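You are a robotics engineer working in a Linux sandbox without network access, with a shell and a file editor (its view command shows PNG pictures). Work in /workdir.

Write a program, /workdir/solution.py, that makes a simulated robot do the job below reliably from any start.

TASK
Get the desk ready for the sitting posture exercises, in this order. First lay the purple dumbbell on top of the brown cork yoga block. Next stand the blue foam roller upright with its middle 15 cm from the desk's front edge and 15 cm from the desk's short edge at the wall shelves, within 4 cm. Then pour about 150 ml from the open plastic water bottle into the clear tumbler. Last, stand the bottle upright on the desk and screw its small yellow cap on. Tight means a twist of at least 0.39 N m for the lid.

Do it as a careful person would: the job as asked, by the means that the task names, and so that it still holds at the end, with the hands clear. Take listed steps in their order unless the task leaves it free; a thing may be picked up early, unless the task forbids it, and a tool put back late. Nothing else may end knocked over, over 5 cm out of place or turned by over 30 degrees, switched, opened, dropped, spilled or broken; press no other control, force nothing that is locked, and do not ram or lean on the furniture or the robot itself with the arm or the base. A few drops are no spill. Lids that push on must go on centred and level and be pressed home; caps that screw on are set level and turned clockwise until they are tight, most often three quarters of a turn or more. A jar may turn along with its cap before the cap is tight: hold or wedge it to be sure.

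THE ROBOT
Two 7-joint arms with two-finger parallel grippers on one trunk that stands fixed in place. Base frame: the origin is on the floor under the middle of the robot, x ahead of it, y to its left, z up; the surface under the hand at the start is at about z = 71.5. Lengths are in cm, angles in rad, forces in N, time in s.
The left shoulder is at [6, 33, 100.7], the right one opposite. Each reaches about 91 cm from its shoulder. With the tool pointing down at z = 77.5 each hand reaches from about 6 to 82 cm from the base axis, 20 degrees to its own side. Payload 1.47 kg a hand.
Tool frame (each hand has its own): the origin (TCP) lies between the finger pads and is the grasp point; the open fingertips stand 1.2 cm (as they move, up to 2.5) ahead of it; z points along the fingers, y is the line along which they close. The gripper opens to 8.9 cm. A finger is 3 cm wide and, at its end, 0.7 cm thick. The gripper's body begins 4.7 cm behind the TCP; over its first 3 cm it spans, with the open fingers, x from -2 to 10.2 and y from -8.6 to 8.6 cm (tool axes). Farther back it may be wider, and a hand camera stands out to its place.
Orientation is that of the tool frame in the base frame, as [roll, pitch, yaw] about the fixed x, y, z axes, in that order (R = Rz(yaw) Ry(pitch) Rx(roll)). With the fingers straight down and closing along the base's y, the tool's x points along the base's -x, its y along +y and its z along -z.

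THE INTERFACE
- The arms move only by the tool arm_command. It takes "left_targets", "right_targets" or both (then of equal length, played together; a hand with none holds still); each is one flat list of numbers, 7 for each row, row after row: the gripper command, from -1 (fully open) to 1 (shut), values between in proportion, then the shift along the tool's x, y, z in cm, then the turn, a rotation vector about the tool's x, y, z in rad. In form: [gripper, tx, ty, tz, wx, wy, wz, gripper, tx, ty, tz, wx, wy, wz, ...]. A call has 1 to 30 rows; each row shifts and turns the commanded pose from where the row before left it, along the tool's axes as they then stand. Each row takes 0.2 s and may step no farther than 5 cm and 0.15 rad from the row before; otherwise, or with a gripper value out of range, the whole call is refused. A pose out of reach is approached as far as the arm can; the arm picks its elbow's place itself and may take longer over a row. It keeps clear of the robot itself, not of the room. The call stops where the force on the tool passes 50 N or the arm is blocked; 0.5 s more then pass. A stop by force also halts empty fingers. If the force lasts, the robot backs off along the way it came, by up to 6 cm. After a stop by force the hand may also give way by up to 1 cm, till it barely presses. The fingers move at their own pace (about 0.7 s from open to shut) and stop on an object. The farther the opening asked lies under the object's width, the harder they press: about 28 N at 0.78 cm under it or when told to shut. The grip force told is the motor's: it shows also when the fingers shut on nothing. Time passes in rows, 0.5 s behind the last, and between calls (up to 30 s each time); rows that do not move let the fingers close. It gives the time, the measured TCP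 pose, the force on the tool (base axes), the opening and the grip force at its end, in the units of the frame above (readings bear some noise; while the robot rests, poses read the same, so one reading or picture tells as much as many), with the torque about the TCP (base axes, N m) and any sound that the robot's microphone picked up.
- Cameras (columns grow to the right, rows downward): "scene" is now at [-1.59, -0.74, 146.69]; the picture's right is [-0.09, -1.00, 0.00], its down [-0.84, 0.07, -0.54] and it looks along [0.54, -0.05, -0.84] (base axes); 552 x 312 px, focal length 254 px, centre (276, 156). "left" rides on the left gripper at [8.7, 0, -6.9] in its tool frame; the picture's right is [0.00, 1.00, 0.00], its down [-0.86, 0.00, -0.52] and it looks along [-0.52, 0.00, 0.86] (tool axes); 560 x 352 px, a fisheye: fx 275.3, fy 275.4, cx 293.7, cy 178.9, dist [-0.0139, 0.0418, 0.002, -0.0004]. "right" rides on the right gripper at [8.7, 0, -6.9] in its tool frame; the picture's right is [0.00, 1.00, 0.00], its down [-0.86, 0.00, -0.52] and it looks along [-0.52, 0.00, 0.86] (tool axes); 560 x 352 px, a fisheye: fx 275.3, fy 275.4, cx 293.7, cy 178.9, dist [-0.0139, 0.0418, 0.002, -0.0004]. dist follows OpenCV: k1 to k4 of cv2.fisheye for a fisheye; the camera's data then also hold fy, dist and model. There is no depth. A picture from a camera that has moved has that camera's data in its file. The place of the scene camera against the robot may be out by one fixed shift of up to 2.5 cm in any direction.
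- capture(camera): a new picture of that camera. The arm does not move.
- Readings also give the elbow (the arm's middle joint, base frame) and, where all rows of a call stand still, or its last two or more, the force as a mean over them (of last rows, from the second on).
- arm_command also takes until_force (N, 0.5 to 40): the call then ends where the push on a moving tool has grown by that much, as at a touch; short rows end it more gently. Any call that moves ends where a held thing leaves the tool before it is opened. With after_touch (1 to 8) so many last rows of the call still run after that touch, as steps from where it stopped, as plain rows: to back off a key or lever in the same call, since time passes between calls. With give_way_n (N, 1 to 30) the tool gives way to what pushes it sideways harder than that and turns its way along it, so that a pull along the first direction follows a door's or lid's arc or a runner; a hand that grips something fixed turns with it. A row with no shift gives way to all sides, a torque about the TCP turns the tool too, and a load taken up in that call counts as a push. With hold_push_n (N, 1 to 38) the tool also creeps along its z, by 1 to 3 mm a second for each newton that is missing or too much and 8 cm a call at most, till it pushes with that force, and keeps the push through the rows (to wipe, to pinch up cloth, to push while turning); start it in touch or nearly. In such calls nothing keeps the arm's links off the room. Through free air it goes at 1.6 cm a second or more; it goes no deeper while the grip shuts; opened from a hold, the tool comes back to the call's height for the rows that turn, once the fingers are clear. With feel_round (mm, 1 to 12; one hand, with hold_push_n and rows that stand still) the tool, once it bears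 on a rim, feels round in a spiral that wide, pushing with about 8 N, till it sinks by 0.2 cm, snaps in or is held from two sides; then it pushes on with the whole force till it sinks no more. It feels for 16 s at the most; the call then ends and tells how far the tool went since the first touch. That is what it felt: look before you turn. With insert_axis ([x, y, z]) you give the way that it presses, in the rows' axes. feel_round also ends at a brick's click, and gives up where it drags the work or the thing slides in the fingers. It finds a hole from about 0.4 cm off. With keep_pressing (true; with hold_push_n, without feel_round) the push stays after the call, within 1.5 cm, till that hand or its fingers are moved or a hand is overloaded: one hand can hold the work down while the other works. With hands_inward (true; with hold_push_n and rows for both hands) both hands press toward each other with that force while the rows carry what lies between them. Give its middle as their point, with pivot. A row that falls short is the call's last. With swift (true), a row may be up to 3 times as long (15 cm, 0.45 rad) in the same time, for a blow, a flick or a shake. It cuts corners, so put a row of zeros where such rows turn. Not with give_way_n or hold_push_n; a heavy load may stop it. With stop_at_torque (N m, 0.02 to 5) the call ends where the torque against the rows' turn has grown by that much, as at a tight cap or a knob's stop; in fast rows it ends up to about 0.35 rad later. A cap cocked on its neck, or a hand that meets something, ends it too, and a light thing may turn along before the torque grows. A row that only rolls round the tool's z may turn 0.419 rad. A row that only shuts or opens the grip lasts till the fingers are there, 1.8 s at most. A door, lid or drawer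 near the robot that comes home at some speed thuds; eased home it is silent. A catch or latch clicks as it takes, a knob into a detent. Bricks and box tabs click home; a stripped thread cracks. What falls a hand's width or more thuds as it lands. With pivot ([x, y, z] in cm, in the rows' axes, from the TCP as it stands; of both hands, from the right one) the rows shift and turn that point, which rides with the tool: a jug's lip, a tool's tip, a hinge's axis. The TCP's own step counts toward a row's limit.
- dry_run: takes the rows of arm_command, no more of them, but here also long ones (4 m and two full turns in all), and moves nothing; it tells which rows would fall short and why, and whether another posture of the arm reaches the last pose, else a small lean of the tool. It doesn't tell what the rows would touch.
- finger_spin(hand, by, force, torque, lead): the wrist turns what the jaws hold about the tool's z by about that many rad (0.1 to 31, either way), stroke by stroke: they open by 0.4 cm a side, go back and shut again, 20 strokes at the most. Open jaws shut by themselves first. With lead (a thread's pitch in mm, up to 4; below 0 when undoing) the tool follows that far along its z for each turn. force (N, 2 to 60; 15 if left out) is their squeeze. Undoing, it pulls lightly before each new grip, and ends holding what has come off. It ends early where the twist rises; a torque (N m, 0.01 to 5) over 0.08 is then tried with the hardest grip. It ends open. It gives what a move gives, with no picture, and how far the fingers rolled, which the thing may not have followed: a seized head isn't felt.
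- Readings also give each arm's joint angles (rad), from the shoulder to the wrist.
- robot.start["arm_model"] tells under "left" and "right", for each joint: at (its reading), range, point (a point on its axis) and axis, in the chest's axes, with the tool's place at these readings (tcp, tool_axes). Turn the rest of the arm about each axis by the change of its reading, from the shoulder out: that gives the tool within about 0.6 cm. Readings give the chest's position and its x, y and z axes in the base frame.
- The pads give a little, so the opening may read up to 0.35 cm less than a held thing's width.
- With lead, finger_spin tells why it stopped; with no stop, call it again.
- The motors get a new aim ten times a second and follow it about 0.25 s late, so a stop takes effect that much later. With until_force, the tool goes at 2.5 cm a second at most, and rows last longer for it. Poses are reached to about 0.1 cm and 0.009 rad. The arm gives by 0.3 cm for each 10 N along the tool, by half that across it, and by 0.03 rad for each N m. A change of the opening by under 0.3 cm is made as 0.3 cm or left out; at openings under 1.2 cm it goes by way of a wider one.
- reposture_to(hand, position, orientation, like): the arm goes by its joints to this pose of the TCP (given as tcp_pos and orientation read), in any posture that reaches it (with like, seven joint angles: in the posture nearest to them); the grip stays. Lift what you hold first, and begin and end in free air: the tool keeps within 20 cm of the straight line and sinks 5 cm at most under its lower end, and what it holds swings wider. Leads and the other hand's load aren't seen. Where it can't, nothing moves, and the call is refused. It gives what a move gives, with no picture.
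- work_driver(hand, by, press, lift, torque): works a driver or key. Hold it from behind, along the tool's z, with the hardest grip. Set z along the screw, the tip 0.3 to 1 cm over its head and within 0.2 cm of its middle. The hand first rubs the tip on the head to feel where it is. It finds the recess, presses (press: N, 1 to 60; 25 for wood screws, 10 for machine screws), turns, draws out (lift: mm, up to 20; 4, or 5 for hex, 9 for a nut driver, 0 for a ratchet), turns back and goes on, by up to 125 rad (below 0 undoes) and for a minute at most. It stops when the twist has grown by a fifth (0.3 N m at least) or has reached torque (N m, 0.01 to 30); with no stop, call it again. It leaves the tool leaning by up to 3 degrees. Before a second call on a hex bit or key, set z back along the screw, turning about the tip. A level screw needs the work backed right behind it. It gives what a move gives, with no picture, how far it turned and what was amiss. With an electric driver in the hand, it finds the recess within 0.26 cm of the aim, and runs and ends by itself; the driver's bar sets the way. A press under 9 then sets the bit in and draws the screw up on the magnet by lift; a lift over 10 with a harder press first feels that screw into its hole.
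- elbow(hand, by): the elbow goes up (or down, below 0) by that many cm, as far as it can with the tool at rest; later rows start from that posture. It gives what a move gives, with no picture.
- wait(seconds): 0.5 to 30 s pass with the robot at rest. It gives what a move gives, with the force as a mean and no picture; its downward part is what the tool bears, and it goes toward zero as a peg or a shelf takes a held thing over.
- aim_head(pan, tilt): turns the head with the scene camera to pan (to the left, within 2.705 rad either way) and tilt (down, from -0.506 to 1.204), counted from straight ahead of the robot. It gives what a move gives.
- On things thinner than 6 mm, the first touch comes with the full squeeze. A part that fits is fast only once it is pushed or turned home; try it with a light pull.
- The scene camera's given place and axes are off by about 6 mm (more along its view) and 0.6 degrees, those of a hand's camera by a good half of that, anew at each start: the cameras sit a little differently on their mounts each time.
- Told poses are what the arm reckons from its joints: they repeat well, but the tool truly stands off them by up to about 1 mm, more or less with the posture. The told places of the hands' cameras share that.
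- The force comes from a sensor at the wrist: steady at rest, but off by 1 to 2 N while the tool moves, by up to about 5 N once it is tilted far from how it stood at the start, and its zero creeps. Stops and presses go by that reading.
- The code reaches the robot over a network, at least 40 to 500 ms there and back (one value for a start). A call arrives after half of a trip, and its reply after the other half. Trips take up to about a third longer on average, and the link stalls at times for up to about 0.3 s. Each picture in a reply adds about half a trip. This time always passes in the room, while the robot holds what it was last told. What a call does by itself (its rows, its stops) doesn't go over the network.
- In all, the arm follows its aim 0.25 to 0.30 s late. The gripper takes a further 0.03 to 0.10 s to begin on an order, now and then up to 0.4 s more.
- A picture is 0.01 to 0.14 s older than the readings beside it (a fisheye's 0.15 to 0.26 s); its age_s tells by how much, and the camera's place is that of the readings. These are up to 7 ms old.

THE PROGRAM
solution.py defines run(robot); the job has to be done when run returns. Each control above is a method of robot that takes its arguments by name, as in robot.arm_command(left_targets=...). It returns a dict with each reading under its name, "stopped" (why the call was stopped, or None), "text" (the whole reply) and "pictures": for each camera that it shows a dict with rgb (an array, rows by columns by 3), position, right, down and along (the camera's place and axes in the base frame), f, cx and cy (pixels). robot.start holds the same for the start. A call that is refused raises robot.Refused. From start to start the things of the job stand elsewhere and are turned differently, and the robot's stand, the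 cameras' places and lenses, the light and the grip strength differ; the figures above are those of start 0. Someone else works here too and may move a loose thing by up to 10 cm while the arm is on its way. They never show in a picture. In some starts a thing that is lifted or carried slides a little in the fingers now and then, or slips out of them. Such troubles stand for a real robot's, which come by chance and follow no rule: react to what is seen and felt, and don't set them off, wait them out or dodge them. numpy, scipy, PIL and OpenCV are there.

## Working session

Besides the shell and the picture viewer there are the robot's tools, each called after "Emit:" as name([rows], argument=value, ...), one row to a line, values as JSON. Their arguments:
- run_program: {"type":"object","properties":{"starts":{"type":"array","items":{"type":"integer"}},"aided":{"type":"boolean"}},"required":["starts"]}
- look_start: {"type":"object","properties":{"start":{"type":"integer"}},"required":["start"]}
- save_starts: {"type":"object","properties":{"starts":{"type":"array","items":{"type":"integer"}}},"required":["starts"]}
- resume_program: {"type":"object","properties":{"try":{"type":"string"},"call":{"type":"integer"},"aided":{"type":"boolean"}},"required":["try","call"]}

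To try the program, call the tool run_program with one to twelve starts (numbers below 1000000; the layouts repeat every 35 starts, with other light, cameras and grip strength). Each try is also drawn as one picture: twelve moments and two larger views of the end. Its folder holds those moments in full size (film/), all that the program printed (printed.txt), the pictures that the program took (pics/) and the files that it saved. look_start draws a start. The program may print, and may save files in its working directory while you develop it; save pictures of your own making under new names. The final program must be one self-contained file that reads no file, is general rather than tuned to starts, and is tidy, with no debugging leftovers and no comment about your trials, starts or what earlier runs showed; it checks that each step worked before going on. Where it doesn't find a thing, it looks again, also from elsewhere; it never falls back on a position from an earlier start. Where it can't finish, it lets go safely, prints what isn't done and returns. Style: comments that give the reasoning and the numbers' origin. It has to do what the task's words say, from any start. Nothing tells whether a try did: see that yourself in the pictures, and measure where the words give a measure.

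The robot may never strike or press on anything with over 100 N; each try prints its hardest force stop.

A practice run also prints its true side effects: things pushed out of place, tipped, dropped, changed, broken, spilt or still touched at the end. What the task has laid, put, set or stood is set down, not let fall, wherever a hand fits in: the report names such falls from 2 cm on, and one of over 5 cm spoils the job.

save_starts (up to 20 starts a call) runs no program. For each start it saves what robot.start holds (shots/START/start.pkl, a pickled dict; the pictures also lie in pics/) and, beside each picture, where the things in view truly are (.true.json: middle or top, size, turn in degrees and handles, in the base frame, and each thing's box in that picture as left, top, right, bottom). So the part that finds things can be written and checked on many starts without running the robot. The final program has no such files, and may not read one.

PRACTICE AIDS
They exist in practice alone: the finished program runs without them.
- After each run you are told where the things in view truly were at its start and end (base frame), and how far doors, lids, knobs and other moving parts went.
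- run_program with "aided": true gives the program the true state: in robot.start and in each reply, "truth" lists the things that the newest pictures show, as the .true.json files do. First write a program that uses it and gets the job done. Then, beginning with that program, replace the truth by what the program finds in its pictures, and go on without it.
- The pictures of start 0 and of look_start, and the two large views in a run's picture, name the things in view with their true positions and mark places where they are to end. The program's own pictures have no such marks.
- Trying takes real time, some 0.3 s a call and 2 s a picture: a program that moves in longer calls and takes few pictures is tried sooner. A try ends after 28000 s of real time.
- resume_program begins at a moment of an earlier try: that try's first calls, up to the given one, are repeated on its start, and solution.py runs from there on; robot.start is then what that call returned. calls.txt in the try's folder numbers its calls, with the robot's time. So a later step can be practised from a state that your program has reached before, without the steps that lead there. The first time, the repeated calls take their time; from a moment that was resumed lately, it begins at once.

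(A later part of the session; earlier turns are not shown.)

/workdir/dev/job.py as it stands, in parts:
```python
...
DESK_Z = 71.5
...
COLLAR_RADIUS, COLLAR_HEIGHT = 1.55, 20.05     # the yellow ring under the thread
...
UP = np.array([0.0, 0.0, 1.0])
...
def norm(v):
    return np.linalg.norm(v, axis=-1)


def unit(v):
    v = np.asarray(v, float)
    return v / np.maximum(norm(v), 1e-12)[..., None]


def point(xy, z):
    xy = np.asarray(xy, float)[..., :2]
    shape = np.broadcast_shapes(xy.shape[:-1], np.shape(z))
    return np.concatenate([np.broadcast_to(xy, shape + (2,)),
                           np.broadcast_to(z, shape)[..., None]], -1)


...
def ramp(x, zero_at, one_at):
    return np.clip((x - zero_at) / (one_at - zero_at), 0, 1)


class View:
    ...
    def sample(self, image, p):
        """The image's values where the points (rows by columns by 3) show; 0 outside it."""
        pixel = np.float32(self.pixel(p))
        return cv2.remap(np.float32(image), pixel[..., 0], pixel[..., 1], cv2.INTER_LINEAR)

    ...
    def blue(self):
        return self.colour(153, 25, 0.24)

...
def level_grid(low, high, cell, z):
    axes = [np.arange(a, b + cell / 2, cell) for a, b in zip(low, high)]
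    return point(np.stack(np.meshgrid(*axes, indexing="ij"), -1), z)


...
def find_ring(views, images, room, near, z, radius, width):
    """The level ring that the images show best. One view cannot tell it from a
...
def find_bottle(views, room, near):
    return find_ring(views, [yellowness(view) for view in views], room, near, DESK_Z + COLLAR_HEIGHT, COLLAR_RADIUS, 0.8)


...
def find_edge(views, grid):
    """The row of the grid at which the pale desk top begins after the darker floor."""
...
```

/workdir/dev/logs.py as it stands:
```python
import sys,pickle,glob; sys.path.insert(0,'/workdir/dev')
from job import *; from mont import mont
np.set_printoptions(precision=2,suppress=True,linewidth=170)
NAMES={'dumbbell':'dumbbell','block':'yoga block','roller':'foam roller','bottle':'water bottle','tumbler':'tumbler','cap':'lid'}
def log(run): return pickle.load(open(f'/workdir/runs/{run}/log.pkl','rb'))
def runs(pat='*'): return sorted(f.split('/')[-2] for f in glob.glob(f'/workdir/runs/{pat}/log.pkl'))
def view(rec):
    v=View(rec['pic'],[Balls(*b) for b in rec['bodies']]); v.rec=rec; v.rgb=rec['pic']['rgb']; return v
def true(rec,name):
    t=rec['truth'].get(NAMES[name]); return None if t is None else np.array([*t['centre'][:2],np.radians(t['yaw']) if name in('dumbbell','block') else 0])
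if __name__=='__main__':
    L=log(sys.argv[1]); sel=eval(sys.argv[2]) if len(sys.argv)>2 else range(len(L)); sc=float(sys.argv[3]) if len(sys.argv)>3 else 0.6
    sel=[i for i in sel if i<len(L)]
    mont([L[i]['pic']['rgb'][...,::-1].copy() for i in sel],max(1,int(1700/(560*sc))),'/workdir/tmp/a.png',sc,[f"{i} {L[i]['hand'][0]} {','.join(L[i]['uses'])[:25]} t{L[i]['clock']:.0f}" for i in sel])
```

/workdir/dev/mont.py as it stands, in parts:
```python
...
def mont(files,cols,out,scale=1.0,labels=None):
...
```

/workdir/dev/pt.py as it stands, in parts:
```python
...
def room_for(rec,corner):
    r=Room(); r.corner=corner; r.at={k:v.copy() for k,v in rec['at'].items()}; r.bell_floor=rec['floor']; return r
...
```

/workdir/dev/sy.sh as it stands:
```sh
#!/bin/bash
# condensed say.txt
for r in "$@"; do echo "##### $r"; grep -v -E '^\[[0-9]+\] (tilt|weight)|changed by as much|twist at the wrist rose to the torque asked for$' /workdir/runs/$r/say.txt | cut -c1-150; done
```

```bash
cd /workdir; dev/sy.sh 032_start28 032_start30; cat dev/aided.py; cat dev/pics.py dev/pt.py; ls runs/032_start28 runs/032_start28/pics
```

```text
##### 032_start28
PRINT Stopped: the desk's corner is not to be seen. Not done: the dumbbell is not on the block; the roller is not in its place; the water is not poure
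##### 032_start30
[9] saw cap [ 29.03 -10.24   0.  ] [0, 1, 2, 3]
[9] == lay_dumbbell
[18] faces rolled 0 true tilt 0 # 4 
[28] prepared LayDumbbell left cost 4.2 gap 1.0 [ 0.99  0.14 -0.12  0.13 -0.02  8.02 -3.98  0.  ]
[42] took dumbbell width 2.83 unloaded -0.03
[52] WRONG block [8] [-0.19  1.86  3.44]
[55] WRONG block [9] [-0.19  1.86  3.44]
[58] lowered to 0.67
[64] == stand_roller
[77] prepared StandRoller left cost 1.0 gap 2.5 [-0.51 -0.14 -0.03  0.17 -0.31 -0.03  0.02]
[87] took roller width 2.0 unloaded 0.18
[103] lowered to 0.18
[109] == pour
[147] prepared Pour left cost 4.3 gap 2.0 [-0.86  0.47 -0.39 -1.27  1.56  8.17]
[156] still there? bottle False 18 [ 43.97 -20.97   0.  ] [ 43.9 -21.8   0. ]
PRINT pour: the bottle is no longer where it was; trying again
[210] prepared Pour right cost 3.9 gap 1.4 [-1.87  0.41  0.22 -1.51  0.01 -0.98]
[225] took bottle width 6.01 unloaded 0.16 label 0.67
[228] slid 1.9 30
[236] slid 2.5 38
PRINT pour: the bottle has slid down in the fingers; trying again
[288] prepared Pour right cost 4.3 gap 1.7 [1.9  0.44 0.53 1.38 1.23 7.1 ]
[304] took bottle width 5.88 unloaded 0.91 label 0.45
[305] slid 0.0 50
[345] adapt StandBottle None [  8.93 -10.61  -1.29   3.27   4.54]
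[358] lowered to 0.07
[364] == screw_cap_on
[384] prepared HoldBottle left cost 3.7 gap 1.7 [-1.01  0.47]
[388] WRONG bottle [88] [0.41 0.92 0.  ]
[393] still there? bottle False 89 [ 43.31 -21.88   0.  ] [ 42.9 -22.8   0. ]
PRINT screw_cap_on: the bottle is no longer where it was; trying again
[442] prepared HoldBottle left cost 3.6 gap 1.8 [-1.02  0.47]
[444] WRONG bottle [96] [0.35 0.97 0.  ]
[450] still there? bottle False 97 [ 43.25 -21.83   0.  ] [ 42.9 -22.8   0. ]
PRINT screw_cap_on: the bottle is no longer where it was; trying again
[492] prepared HoldBottle left cost 3.6 gap 1.8 [-1.02  0.46]
[500] still there? bottle False 105 [ 43.26 -21.93   0.  ] [ 42.9 -22.8   0. ]
PRINT screw_cap_on: the bottle is no longer where it was; trying again
[543] prepared HoldBottle left cost 3.5 gap 1.8 [-1.02  0.47]
[546] WRONG bottle [112] [0.37 0.95 0.  ]
[551] still there? bottle False 113 [ 43.27 -21.85   0.  ] [ 42.9 -22.8   0. ]
PRINT screw_cap_on: the bottle is no longer where it was; trying again
[593] prepared HoldBottle left cost 3.5 gap 1.8 [-1.01  0.47]
[602] still there? bottle False 121 [ 43.31 -21.97   0.  ] [ 42.9 -22.8   0. ]
PRINT screw_cap_on: the bottle is no longer where it was; trying again
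[645] prepared HoldBottle left cost 3.6 gap 1.7 [-1.02  0.46]
[648] WRONG bottle [128] [0.41 1.01 0.  ]
[654] still there? bottle False 129 [ 43.31 -21.79   0.  ] [ 42.9 -22.8   0. ]
PRINT screw_cap_on: the bottle is no longer where it was; trying again
[696] prepared HoldBottle left cost 3.5 gap 1.8 [-1.02  0.46]
[704] still there? bottle False 137 [ 43.22 -22.05   0.  ] [ 42.9 -22.8   0. ]
PRINT screw_cap_on: the bottle is no longer where it was; trying again
[744] prepared HoldBottle left cost 3.6 gap 1.7 [-1.06  0.47]
[744] adapt HoldBottle None [-0.94  0.47]
[752] still there? bottle False 145 [ 43.17 -21.94   0.  ] [ 42.9 -22.8   0. ]
PRINT screw_cap_on: the bottle is no longer where it was; trying again
PRINT Stopped: 8 attempts failed. Not done: the cap is not screwed on.
"""Practice harness: logs every picture with the truth; optionally takes positions from the truth."""
import sys,pickle,time; sys.path.insert(0,'/workdir/dev')
import job as J; from job import *
np.set_printoptions(precision=2,suppress=True,linewidth=170)
NAMES={'dumbbell':'dumbbell','block':'yoga block','roller':'foam roller','bottle':'water bottle','tumbler':'tumbler','cap':'lid'}
def say(*a):
    with open('say.txt','a') as f: print(*a,file=f)
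J.print=lambda *a:(say('PRINT',*a),print(*a))
WEIGH=False; DEPTH=False
class Tap:
    def __init__(s,robot): s._r=robot; s.truth={}; s.last={}; s.clock=0; s.note(robot.start)
    def note(s,r):
        if r.get('truth'): s.last={t['name']:t for t in r['truth']}; s.truth.update(s.last)
        s.clock=r.get('clock',s.clock)
    def __getattr__(s,k):
        v=getattr(s._r,k)
        if k in('start','Refused'): return v
        def f(**a):
            try: r=v(**a)
            except s._r.Refused as e: say('REFUSED',k,e); raise
            s.note(r)
            if r.get('stopped'): say(f'   [{s.clock:.0f}]',k,r['stopped'][:90])
            return r
        return f
class Logged(Job):
    def __init__(s,robot):
        super().__init__(robot); s.tap=robot; s.log=[]; s.tag=''
    def say(s,*a): say(f'[{s.tap.clock:.0f}]',*a)
    def true(s,name):
        t=s.tap.truth.get(NAMES[name]); return None if t is None else np.array([*t['centre'][:2],np.radians(t['yaw']) if name in('dumbbell','block') else 0])
    def look(s,hand):
        v=super().look(hand)
        v.rec=dict(i=len(s.log),hand=hand,pic=v.raw,truth=dict(s.tap.truth),seen=list(s.tap.last),clock=s.tap.clock,uses=[],tag=s.tag,bodies=[(b.centres,b.radii) for b in (s.body(hand),s.body(OTHER[hand]))],
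                   poses={h:s.rig.pose(h) for h in OTHER},held=dict(s.held),at={k:x.copy() for k,x in s.room.at.items()},corner=s.room.corner,floor=s.room.bell_floor,tilt=getattr(s,'tilt',None))
        s.log.append(v.rec); s.lastview=v; return v
    def note(s,tilt,ml,flow):
        lv=s.lastview.level; s.say('tilt %.1f ml %.0f'%(np.degrees(tilt),ml),'flow',None if flow is None else round(flow,1),'level',np.array(lv),'#',s.lastview.rec['i'])
    def poured(s,m):
        ml=super().poured(m); s.lastview.rec['uses'].append('level'); return ml
    def note_seat(s,hand,what,seat):
        d=''
        if s.tap.truth and what!='lip':
            s.look(hand).rec['uses'].append('x '+what); t=s.tap.truth; d=np.array(t['lid']['centre'])-[*t['water bottle']['centre'][:2],0]; p,f=s.rig.pose(hand)
            d=('cap-bottle',(d*(1,1,0))@f,'z',d[2],'in hand',(t['lid']['centre']-p)@f,'tilts',t['lid']['tilt'],t['water bottle']['tilt'])
        s.say('seat',what,'z %.2f'%(s.rig.pose(hand)[0][2]-seat[2]),*d)
    def still_there(s,name,view):
        view.rec['uses'].append(name); r=super().still_there(name,view); tr=s.true(name)
        if not r or tr is not None and norm(tr[:2]-s.room.at[name][:2])>1.5: s.say('still there?',name,r,view.rec['i'],s.room.at[name],tr)
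        return r
    def watch_tumbler(s,m):
        try: return super().watch_tumbler(m)
        finally:
            s.lastview.rec['uses'].append('rim'); q=s.rim.remains(s.lastview)
            if q<0.6: s.say('RIM',round(q,2),s.lastview.rec['i'])
    def check_grip(s,hand):
        try: super().check_grip(hand)
        finally:
            if s.held[hand].name=='bottle':
                s.lastview.rec['uses'].append('label')
                if abs(s.slid-getattr(s,'slid0',0))>0.12: s.say('slid',round(s.slid,2),s.lastview.rec['i']); s.slid0=s.slid
    def weight(s,hand):
        w=super().weight(hand); d=''
        if DEPTH and s.held[hand].name=='dumbbell':
            s.look(hand); p,f=s.rig.pose(hand); d=(s.tap.truth['dumbbell']['centre']-p)@f
        s.say('weight',round(w,2),'width',s.rig.width(hand),d); return w
    def many_weights(s,hand):
        w=[]
        for k in range(10): s.rig.shift(hand,0.3*UP*(-1)**k); w.append(s.rig.weigh(hand))
        return np.array(w)
    def tilt_to(s,m,tilt,**k):
        was=s.tilt; r=super().tilt_to(m,tilt,**k)
        if tilt==0 and WEIGH: w=s.many_weights(m.hand); s.say('WEIGHED',round(s.ml),'%.3f %.2f'%(w.mean(),w.std()))
        return r
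    def adapt(s,m,begin=None,keep=()):
        old=m.choice; super().adapt(m,begin,keep)
        if old is None or np.abs(old-m.choice).max()>1e-9: s.say('adapt',type(m).__name__,begin,m.choice)
    def prepare(s,*a,**k):
        m=super().prepare(*a,**k); s.say('prepared',type(m).__name__,m.hand,'cost %.1f gap %.1f'%(m.cost,m.gap),m.choice); return m
    def take(s,m,name):
        super().take(m,name); s.say('took',name,'width',s.rig.width(m.hand),'unloaded',s.held[m.hand].unloaded,*(('label',round(s.lastview.band.max(),2)) if name=='bottle' else ()))
    def lower(s,hand,z,force):
        r=super().lower(hand,z,force); s.say('lowered to',round(s.rig.pose(hand)[0][2]-z,2)); return r
    def attempt(s,step,needs):
        s.tag=step.__name__; s.say('==',s.tag); return super().attempt(step,needs)
    def sight(s,name,views,near=None):
        for v in views: v.rec['uses'].append(name)
        ok=super().sight(name,views,near); tr=s.true(name); ids=[v.rec['i'] for v in views]
        if tr is not None and near is not None and norm(tr[:2]-near[:2])>2: s.say('MOVED',name,near,tr)
        if not ok: s.say('NOT FOUND',name,ids); return s.net(name,tr)
        at=s.room.at[name]
        if tr is not None:
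            e=np.r_[at[:2]-tr[:2],np.degrees(wrap(at[2]-tr[2],np.pi))]
            if norm(e[:2])>(1.5 if name=='block' else 1.0) or abs(e[2])>8: s.say('WRONG',name,ids,e); s.net(name,tr)
        elif near is None or norm(at[:2]-near[:2])>1.0: s.say('saw',name,at,ids)
        return ok
    def net(s,name,tr): return False
    def faces_rolled(s):
        k=super().faces_rolled(); s.lastview.rec['uses'].append('print'); t=s.tap.truth.get('dumbbell')
        s.say('faces rolled',k,'true tilt',t and t['tilt'],'#',s.lastview.rec['i'],'' if s.first_print is not None else 'NO PRINT'); return k
class Aided(Logged):
    """The truth steps in only where perception fails."""
    def net(s,name,at):
        if at is None: s.say('no truth',name); return False
        old=s.room.at.get(name,at)[2]; s.room.at[name]=np.array([at[0],at[1],old+wrap(at[2]-old,np.pi)])
        if name=='dumbbell': s.room.bell_floor=DESK_Z+(7.5 if s.tap.truth['dumbbell']['centre'][2]>79 else 0)
        return True
_init=View.__init__
def _keep(v,p,b): _init(v,p,b); v.raw={k:x for k,x in p.items()}
View.__init__=_keep
def go(robot,cls):
    made=[]
    def make(r): made.append(cls(r)); return made[0]
    try: J.run(Tap(robot),make)
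    finally: pickle.dump(made[0].log,open('log.pkl','wb'))
"""python3 dev/pics.py scale run:i,j run:k ..."""
import sys; sys.path.insert(0,'/workdir/dev')
from logs import *
sc=float(sys.argv[1]); ims=[];tags=[]
for a in sys.argv[2:]:
    r,ids=a.split(':'); L=log(r)
    for i in eval('['+ids+']'): ims.append(L[i]['pic']['rgb'][...,::-1].copy()); tags.append(f"{r[4:]} {i} {L[i]['hand'][0]} {','.join(L[i]['uses'])[:20]}")
mont(ims,max(1,int(1700/(560*sc))),'/workdir/tmp/a.png',sc,tags)
"""Perception against the truth in logged runs: pt.py PATTERN [names]"""
from logs import *; import time
def room_for(rec,corner):
    r=Room(); r.corner=corner; r.at={k:v.copy() for k,v in rec['at'].items()}; r.bell_floor=rec['floor']; return r
def one(run,names):
    L=log(run); top=L[3]['truth']['desk']['top']; corner=np.array((top[0]-42.5,top[1]+75)); out=[]
    def test(n,views,room,near,tag):
        t=time.time(); at=FINDERS[n](views,room,near); q=None
        if n in('bottle','tumbler'): q=find_ring.best
        tr=true(views[-1].rec,n)
        if tr is None: tr=next((true(x,n) for x in L if true(x,n) is not None),np.zeros(3))
        e=None if at is None else np.r_[at[:2]-tr[:2],np.degrees(wrap(at[2]-tr[2],np.pi))]
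        out.append((n,tag,run,views[-1].rec['i'],e,q,time.time()-t)); return at
    V=[view(x) for x in L[:4]]
    if 'corner' in names:
        t=time.time(); c=find_desk_corner(V); out.append(('corner','survey',run,3,None if c is None else np.r_[c-corner,0],None,time.time()-t))
    room=Room(); room.corner=corner
    for n in FINDERS:
        if n in names:
            at=test(n,V,room,None,'survey')
        if true(L[3],n) is not None: room.at[n]=true(L[3],n)
    for rec in L[4:]:
        for n in set(rec['uses'])&set(FINDERS)&set(names):
            test(n,[view(rec)],room_for(rec,corner),rec['at'].get(n),rec['tag'][:6]+' '+rec['hand'][0])
    return out
if __name__=='__main__':
    from multiprocessing import Pool
    names=sys.argv[2].split(',') if len(sys.argv)>2 and sys.argv[2]!='all' else ['corner',*FINDERS]
    cv2.setNumThreads(1)
    with Pool(2) as p: R=sum(p.starmap(one,[(r,names) for r in runs(sys.argv[1])]),[])
    for key in sorted({(r[0],r[1]) for r in R}):
        rs=[r for r in R if (r[0],r[1])==key]; ok=[r for r in rs if r[4] is not None]
        E=np.array([r[4] for r in ok]).reshape(-1,3); d=norm(E[:,:2]); qs=[r[5] for r in ok if r[5] is not None]
        print(key,len(rs),'none',len(rs)-len(ok),*(('med %.2f max %.2f yaw %.1f'%(np.median(d),d.max(),np.abs(E[:,2]).max()),) if len(ok) else ()),'q',np.percentile(qs,[0,10,50]) if qs else '','t %.1f'%max(r[6] for r in rs))
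        for r in rs:
            if r[4] is None or norm(r[4][:2])>(1.0 if key[0]!='block' else 1.5) or abs(r[4][2])>6: print('      ',r[2],r[3],r[4],r[5])
runs/032_start28:
calls.txt
film
film.png
log.pkl
pics
printed.txt
say.txt
solution.py

runs/032_start28/pics:
000_left.json
000_left.png
000_right.json
000_right.png
000_scene.json
000_scene.png
003_right.json
003_right.png
006_right.json
006_right.png
008_left.json
008_left.png
011_left.json
011_left.png
013_left.json
013_left.png
015_left.json
015_left.png
018_left.json
018_left.png
```

```bash
cd /workdir; python3 dev/pics.py 1 032_start28:0,1,2,3,4,5,6; cat dev/logs.py; cat runs/032_start28/calls.txt
```

```text
import sys,pickle,glob; sys.path.insert(0,'/workdir/dev')
from job import *; from mont import mont
np.set_printoptions(precision=2,suppress=True,linewidth=170)
NAMES={'dumbbell':'dumbbell','block':'yoga block','roller':'foam roller','bottle':'water bottle','tumbler':'tumbler','cap':'lid'}
def log(run): return pickle.load(open(f'/workdir/runs/{run}/log.pkl','rb'))
def runs(pat='*'): return sorted(f.split('/')[-2] for f in glob.glob(f'/workdir/runs/{pat}/log.pkl'))
def view(rec):
    v=View(rec['pic'],[Balls(*b) for b in rec['bodies']]); v.rec=rec; v.rgb=rec['pic']['rgb']; return v
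def true(rec,name):
    t=rec['truth'].get(NAMES[name]); return None if t is None else np.array([*t['centre'][:2],np.radians(t['yaw']) if name in('dumbbell','block') else 0])
if __name__=='__main__':
    L=log(sys.argv[1]); sel=eval(sys.argv[2]) if len(sys.argv)>2 else range(len(L)); sc=float(sys.argv[3]) if len(sys.argv)>3 else 0.6
    sel=[i for i in sel if i<len(L)]
    mont([L[i]['pic']['rgb'][...,::-1].copy() for i in sel],max(1,int(1700/(560*sc))),'/workdir/tmp/a.png',sc,[f"{i} {L[i]['hand'][0]} {','.join(L[i]['uses'])[:25]} t{L[i]['clock']:.0f}" for i in sel])
1 2.1 s reposture_to
2 2.9 s arm_command
3 3.0 s capture
4 5.4 s arm_command
5 5.5 s capture
6 8.2 s arm_command
7 8.3 s capture
8 10.8 s arm_command
9 10.9 s capture
10 12.4 s arm_command
11 12.5 s capture
12 14.1 s arm_command
13 14.2 s capture
14 16.0 s arm_command
15 16.1 s capture
```

View /workdir/tmp/a.png

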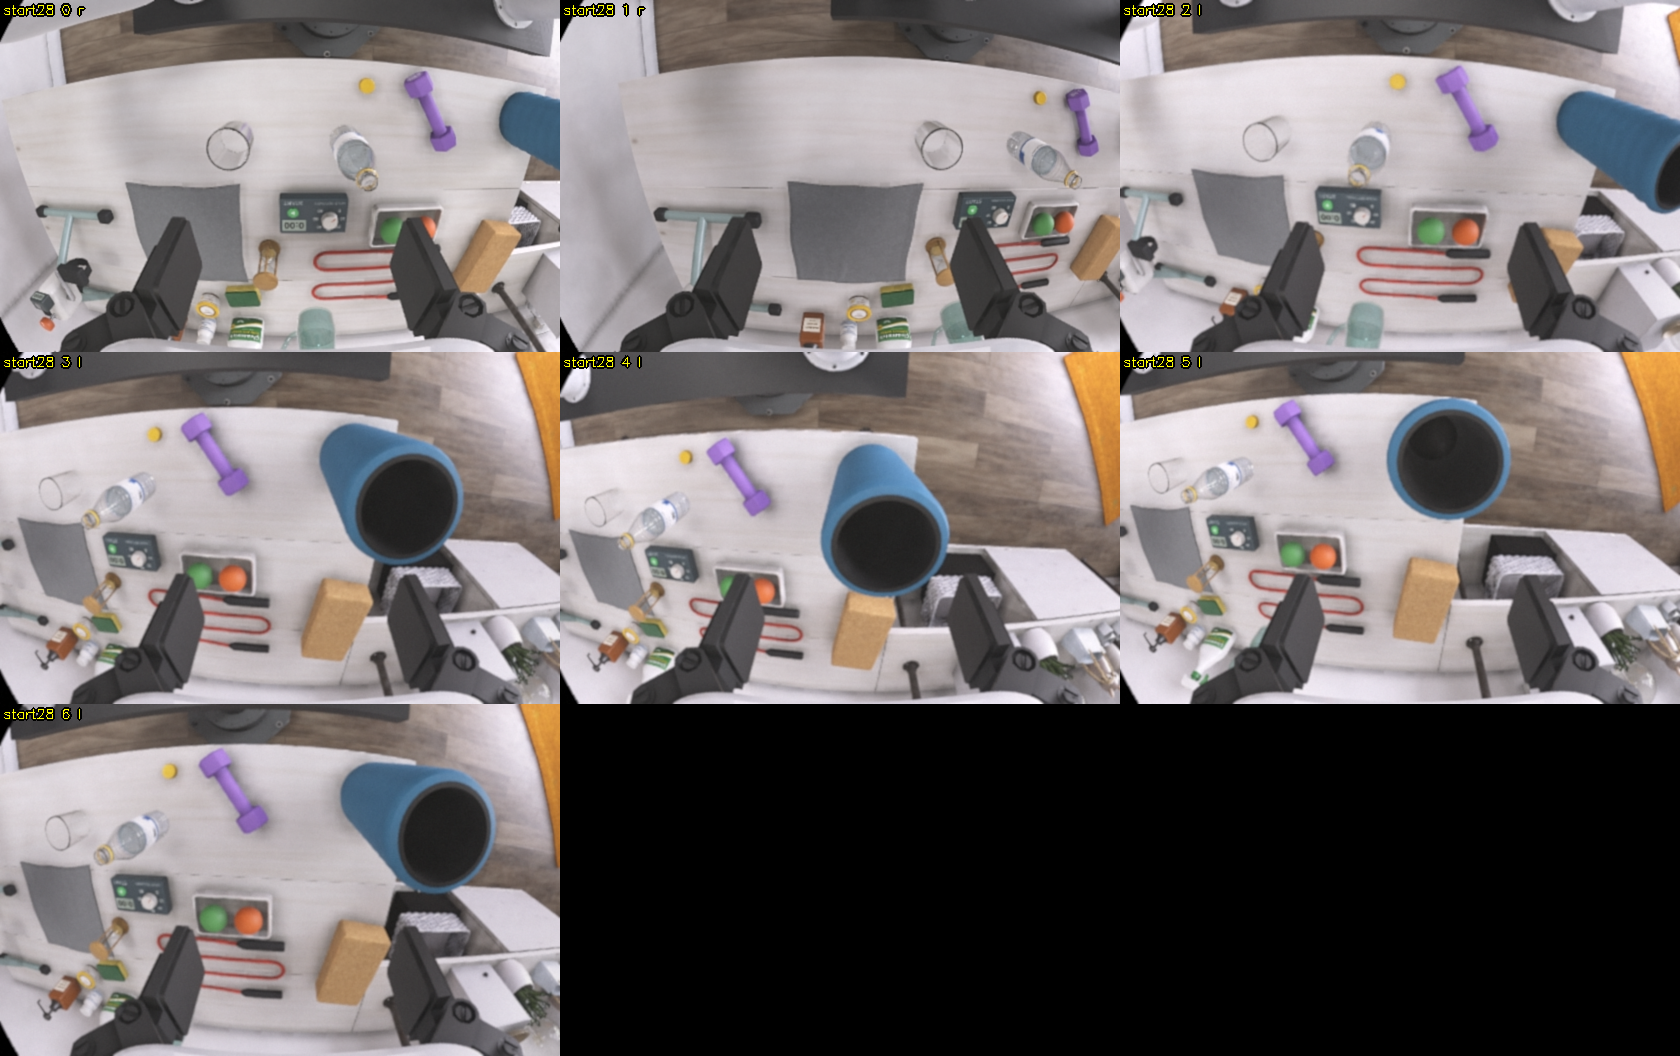

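```bash
cd /workdir/dev; cat > t15.py <<'E'
from logs import *
L=log('032_start28'); V=[view(x) for x in L]
print([v.position for v in V])
front=find_edge(V[:4], level_grid((10, -20), (45, 35), 0.15, DESK_Z)); print(front)
grid=level_grid((front[0] + 1, 25), (front[0] + 25, 68), 0.15, DESK_Z).swapaxes(0, 1)[::-1]
ims=[]
for view in V:
    pale = ramp(view.light, 0.55, 0.85) * ramp(view.saturation, 0.25, 0.12)
    seen=view.sample(view.open * (1 - view.blue()), grid) > 0.9
    ims.append(np.dstack([view.sample(pale,grid)*255,view.sample(pale,grid)*255,np.where(seen,view.sample(pale,grid)*255,180)]).astype(np.uint8))
    print(np.percentile(view.light[view.light<0.4],[10,50,90]))
mont(ims,7,'/workdir/tmp/a.png',1.4)
E
python3 t15.py; cd ..; python3 dev/pics.py 1 032_start30:88,89,96,97,17,18; cp tmp/a.png tmp/b.png; cd dev; python3 t15.py >/dev/null
```

```text
[array([ 24.06, -13.99, 125.51]), array([ 23.97, -42.1 , 125.47]), array([ 23.87,   3.14, 125.58]), array([ 24.06,  29.28, 125.66]), array([ 19.12,  37.23, 125.65]), array([ 27.13,  37.19, 129.67]), array([ 27.04,  25.17, 125.64])]
[ 23.57 -20.    71.5 ]
[0.26 0.33 0.38]
[0.25 0.33 0.39]
[0.22 0.32 0.39]
[0.18 0.31 0.38]
[0.18 0.31 0.38]
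[0.2  0.3  0.38]
[0.18 0.31 0.38]
```

View /workdir/tmp/a.png

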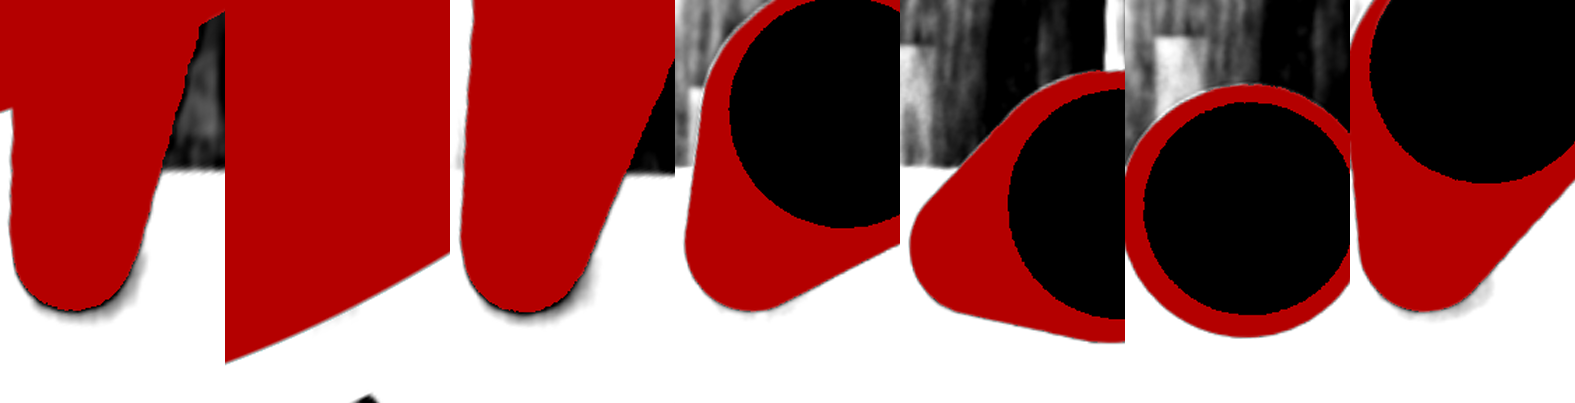

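View /workdir/tmp/b.png

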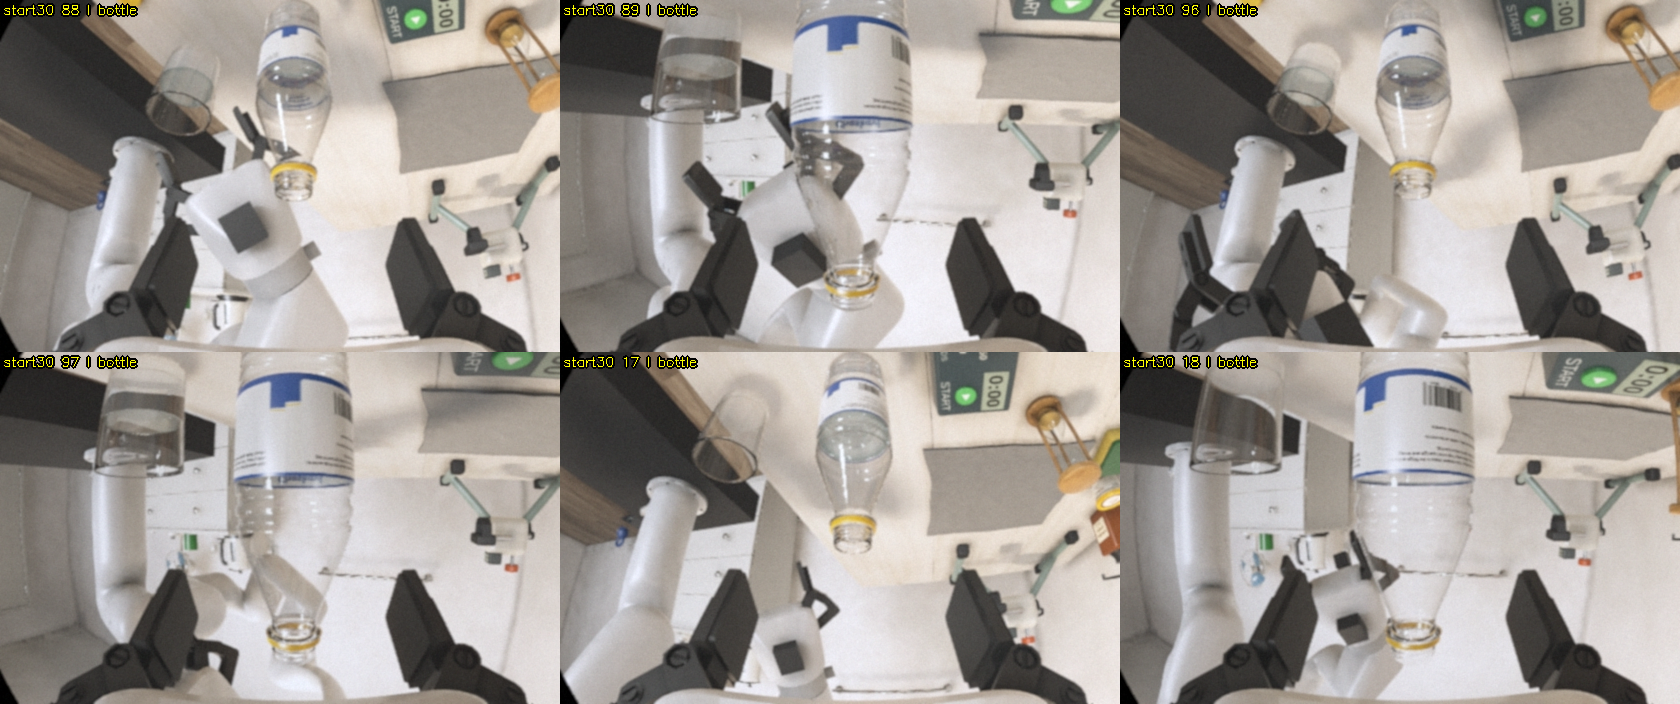

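```bash
cd /workdir/dev; cat > t16.py <<'E'
from logs import *
import job as J
from pt import room_for
J.SEEN_WITHIN=3.0
for run in runs('03[0-2]*'):
    L=log(run)
    if len(L)<8: continue
    for i,rec in enumerate(L):
        h=rec['held'].get(rec['hand'])
        if 'bottle' in rec['uses'] and h and h.name=='bottle' and 'label' not in rec['uses']:
            tr=true(rec,'bottle'); at=rec['at']['bottle']; v=view(rec); room=room_for(rec,rec['corner'])
            b=find_bottle([v],room,at); q=find_ring.best
            a=unit(point(tr,0)-point(v.position,0)); s=np.cross(UP,a)
            f=lambda p:np.array([(p-tr)@a,(p-tr)@s])
            vn=L[i-1]['pic']['position']
            el=lambda p:np.degrees(np.arctan2(p[2]-DESK_Z-COLLAR_HEIGHT,norm(np.array(p[:2])-tr[:2])))
            print(run,i,rec['hand'][0],rec['tag'][:5],'near',f(at),'before',None if b is None else f(b),'mean',None if b is None else f((at+b)/2),'q %.2f'%q,'el %.0f %.0f'%(el(vn),el(v.position)))
E
python3 t16.py
```

```text
030_start12 25 l pour near [-0.3   0.22] before [0.3  0.19] mean [0.   0.21] q 0.39 el 26 -28
030_start12 67 l screw near [-0.49  0.3 ] before [0.32 0.41] mean [-0.08  0.36] q 0.40 el 26 -29
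030_start13 17 l pour near [-0.14 -0.1 ] before [ 0.42 -0.23] mean [ 0.14 -0.16] q 0.33 el 26 -31
030_start13 61 l screw near [-0.09 -0.45] before [ 0.49 -0.44] mean [ 0.2  -0.45] q 0.36 el 27 -31
030_start15 17 l pour near [0.35 0.11] before [0.12 0.02] mean [0.23 0.07] q 0.57 el 27 -37
030_start15 29 l pour near [0.52 0.12] before [0.24 0.05] mean [0.38 0.09] q 0.61 el 27 -36
030_start15 76 l screw near [ 0.42 -0.03] before [0.19 0.  ] mean [ 0.31 -0.01] q 0.57 el 27 -30
030_start17 17 l pour near [ 0.03 -0.08] before [-0.3  -0.06] mean [-0.14 -0.07] q 0.43 el 27 -32
030_start17 62 l screw near [-0.19 -0.18] before [-0.41 -0.14] mean [-0.3  -0.16] q 0.41 el 26 -28
030_start18 23 l pour near [-0.38  0.16] before [0.84 0.12] mean [0.23 0.14] q 0.53 el 26 -31
030_start18 70 l screw near [-0.55  0.19] before [0.9  0.25] mean [0.17 0.22] q 0.36 el 26 -28
030_start19 25 l pour near [-0.58 -0.71] before [ 0.33 -0.69] mean [-0.13 -0.7 ] q 0.71 el 26 -32
030_start19 70 l screw near [-0.5  -0.68] before [ 0.37 -0.72] mean [-0.06 -0.7 ] q 0.55 el 26 -28
030_start4 17 r pour near [-0.41 -0.25] before [ 0.14 -0.24] mean [-0.14 -0.25] q 0.42 el 26 -28
030_start4 52 l screw near [0.09 0.42] before [-0.05  0.37] mean [0.02 0.39] q 0.35 el 27 -33
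031_start5 7 r lay_d near [-0.08  0.02] before [ 0.05 -0.02] mean [-0.01  0.  ] q 0.59 el 27 -29
031_start5 56 r pour near [0.24 0.06] before [-0.1  0. ] mean [0.07 0.03] q 0.29 el 27 -30
031_start5 105 l screw near [ 0.15 -0.21] before [-0.28 -0.15] mean [-0.06 -0.18] q 0.21 el 27 -30
032_start20 29 l pour near [ 0.05 -0.52] before [-0.15 -0.48] mean [-0.05 -0.5 ] q 0.46 el 27 -30
032_start20 67 l screw near [ 0.06 -0.5 ] before [-0.17 -0.5 ] mean [-0.06 -0.5 ] q 0.48 el 27 -32
032_start21 25 l pour near [-0.79 -0.47] before [ 0.46 -0.57] mean [-0.17 -0.52] q 0.38 el 26 -29
032_start21 66 l screw near [-0.97 -0.52] before [ 0.29 -0.26] mean [-0.34 -0.39] q 0.64 el 25 -28
032_start22 17 l pour near [-0.39 -0.5 ] before [-0.06 -0.47] mean [-0.23 -0.48] q 0.52 el 26 -29
032_start22 60 r screw near [-0.13 -0.12] before [-0.49 -0.07] mean [-0.31 -0.1 ] q 0.33 el 27 -29
032_start22 71 r screw near [-0.1  -0.01] before [-0.58 -0.07] mean [-0.34 -0.04] q 0.52 el 27 -29
032_start23 17 l pour near [ 0.43 -0.17] before [ 0.21 -0.18] mean [ 0.32 -0.17] q 0.60 el 27 -35
032_start23 65 l screw near [0.33 0.02] before [0.07 0.05] mean [0.2  0.04] q 0.55 el 27 -32
032_start24 23 l pour near [-0.52  0.28] before [-0.15  0.23] mean [-0.33  0.25] q 0.36 el 26 -28
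032_start24 63 l screw near [-0.58  0.2 ] before [-0.19  0.32] mean [-0.38  0.26] q 0.53 el 26 -30
032_start24 77 l screw near [-0.53  0.16] before [-0.02  0.2 ] mean [-0.28  0.18] q 0.39 el 26 -28
032_start25 17 l pour near [ 0.91 -0.13] before [-0.12 -0.22] mean [ 0.39 -0.17] q 0.45 el 28 -34
032_start25 65 l screw near [ 0.79 -0.3 ] before [-0.19 -0.29] mean [ 0.3 -0.3] q 0.24 el 28 -32
032_start26 17 l pour near [ 0.01 -0.11] before [ 0.72 -0.16] mean [ 0.36 -0.13] q 0.61 el 27 -30
032_start26 56 l screw near [ 0.05 -0.23] before [ 0.8  -0.14] mean [ 0.42 -0.19] q 0.46 el 27 -30
032_start27 80 r pour near [0.05 0.32] before [0.5  0.25] mean [0.27 0.28] q 0.39 el 27 -29
032_start27 124 l screw near [-0.36  0.1 ] before [0.42 0.14] mean [0.03 0.12] q 0.38 el 26 -31
032_start29 26 l pour near [0.36 0.23] before [0.06 0.28] mean [0.21 0.26] q 0.46 el 28 -31
032_start29 77 l screw near [0.05 0.31] before [-0.21  0.28] mean [-0.08  0.3 ] q 0.37 el 27 -30
032_start30 18 l pour near [-0.82 -0.15] before [ 1.19 -0.12] mean [ 0.18 -0.13] q 0.32 el 26 -28
032_start30 27 r pour near [ 0.01 -0.09] before [ 0.03 -0.04] mean [ 0.02 -0.06] q 0.32 el 27 -31
032_start30 47 r pour near [0.07 0.01] before [-0.15  0.1 ] mean [-0.04  0.05] q 0.55 el 27 -30
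032_start30 89 l screw near [-1.01 -0.03] before [ 1.17 -0.02] mean [ 0.08 -0.02] q 0.37 el 25 -28
032_start30 97 l screw near [-1.03 -0.1 ] before [1.13 0.01] mean [ 0.05 -0.05] q 0.20 el 25 -28
032_start30 105 l screw near [-0.94 -0.06] before [1.06 0.01] mean [ 0.06 -0.03] q 0.28 el 26 -28
032_start30 113 l screw near [-1.01 -0.07] before [ 1.13 -0.05] mean [ 0.06 -0.06] q 0.30 el 26 -28
032_start30 121 l screw near [-0.93  0.01] before [ 1.15 -0.04] mean [ 0.11 -0.02] q 0.27 el 26 -28
032_start30 129 l screw near [-1.09 -0.05] before [ 1.13 -0.02] mean [ 0.02 -0.03] q 0.22 el 25 -28
032_start30 137 l screw near [-0.81 -0.03] before [ 1.18 -0.02] mean [ 0.18 -0.03] q 0.34 el 25 -28
032_start30 145 l screw near [-0.9  -0.06] before [0.94 0.04] mean [ 0.02 -0.01] q 0.22 el 25 -28
032_start32 24 r pour near [-0.08  0.09] before [0.56 0.2 ] mean [0.24 0.14] q 0.40 el 27 -29
032_start32 64 r screw near [-0.25  0.11] before [0.6  0.09] mean [0.17 0.1 ] q 0.67 el 27 -30
032_start32 78 r screw near [-0.17  0.13] before [0.63 0.09] mean [0.23 0.11] q 0.66 el 27 -29
```

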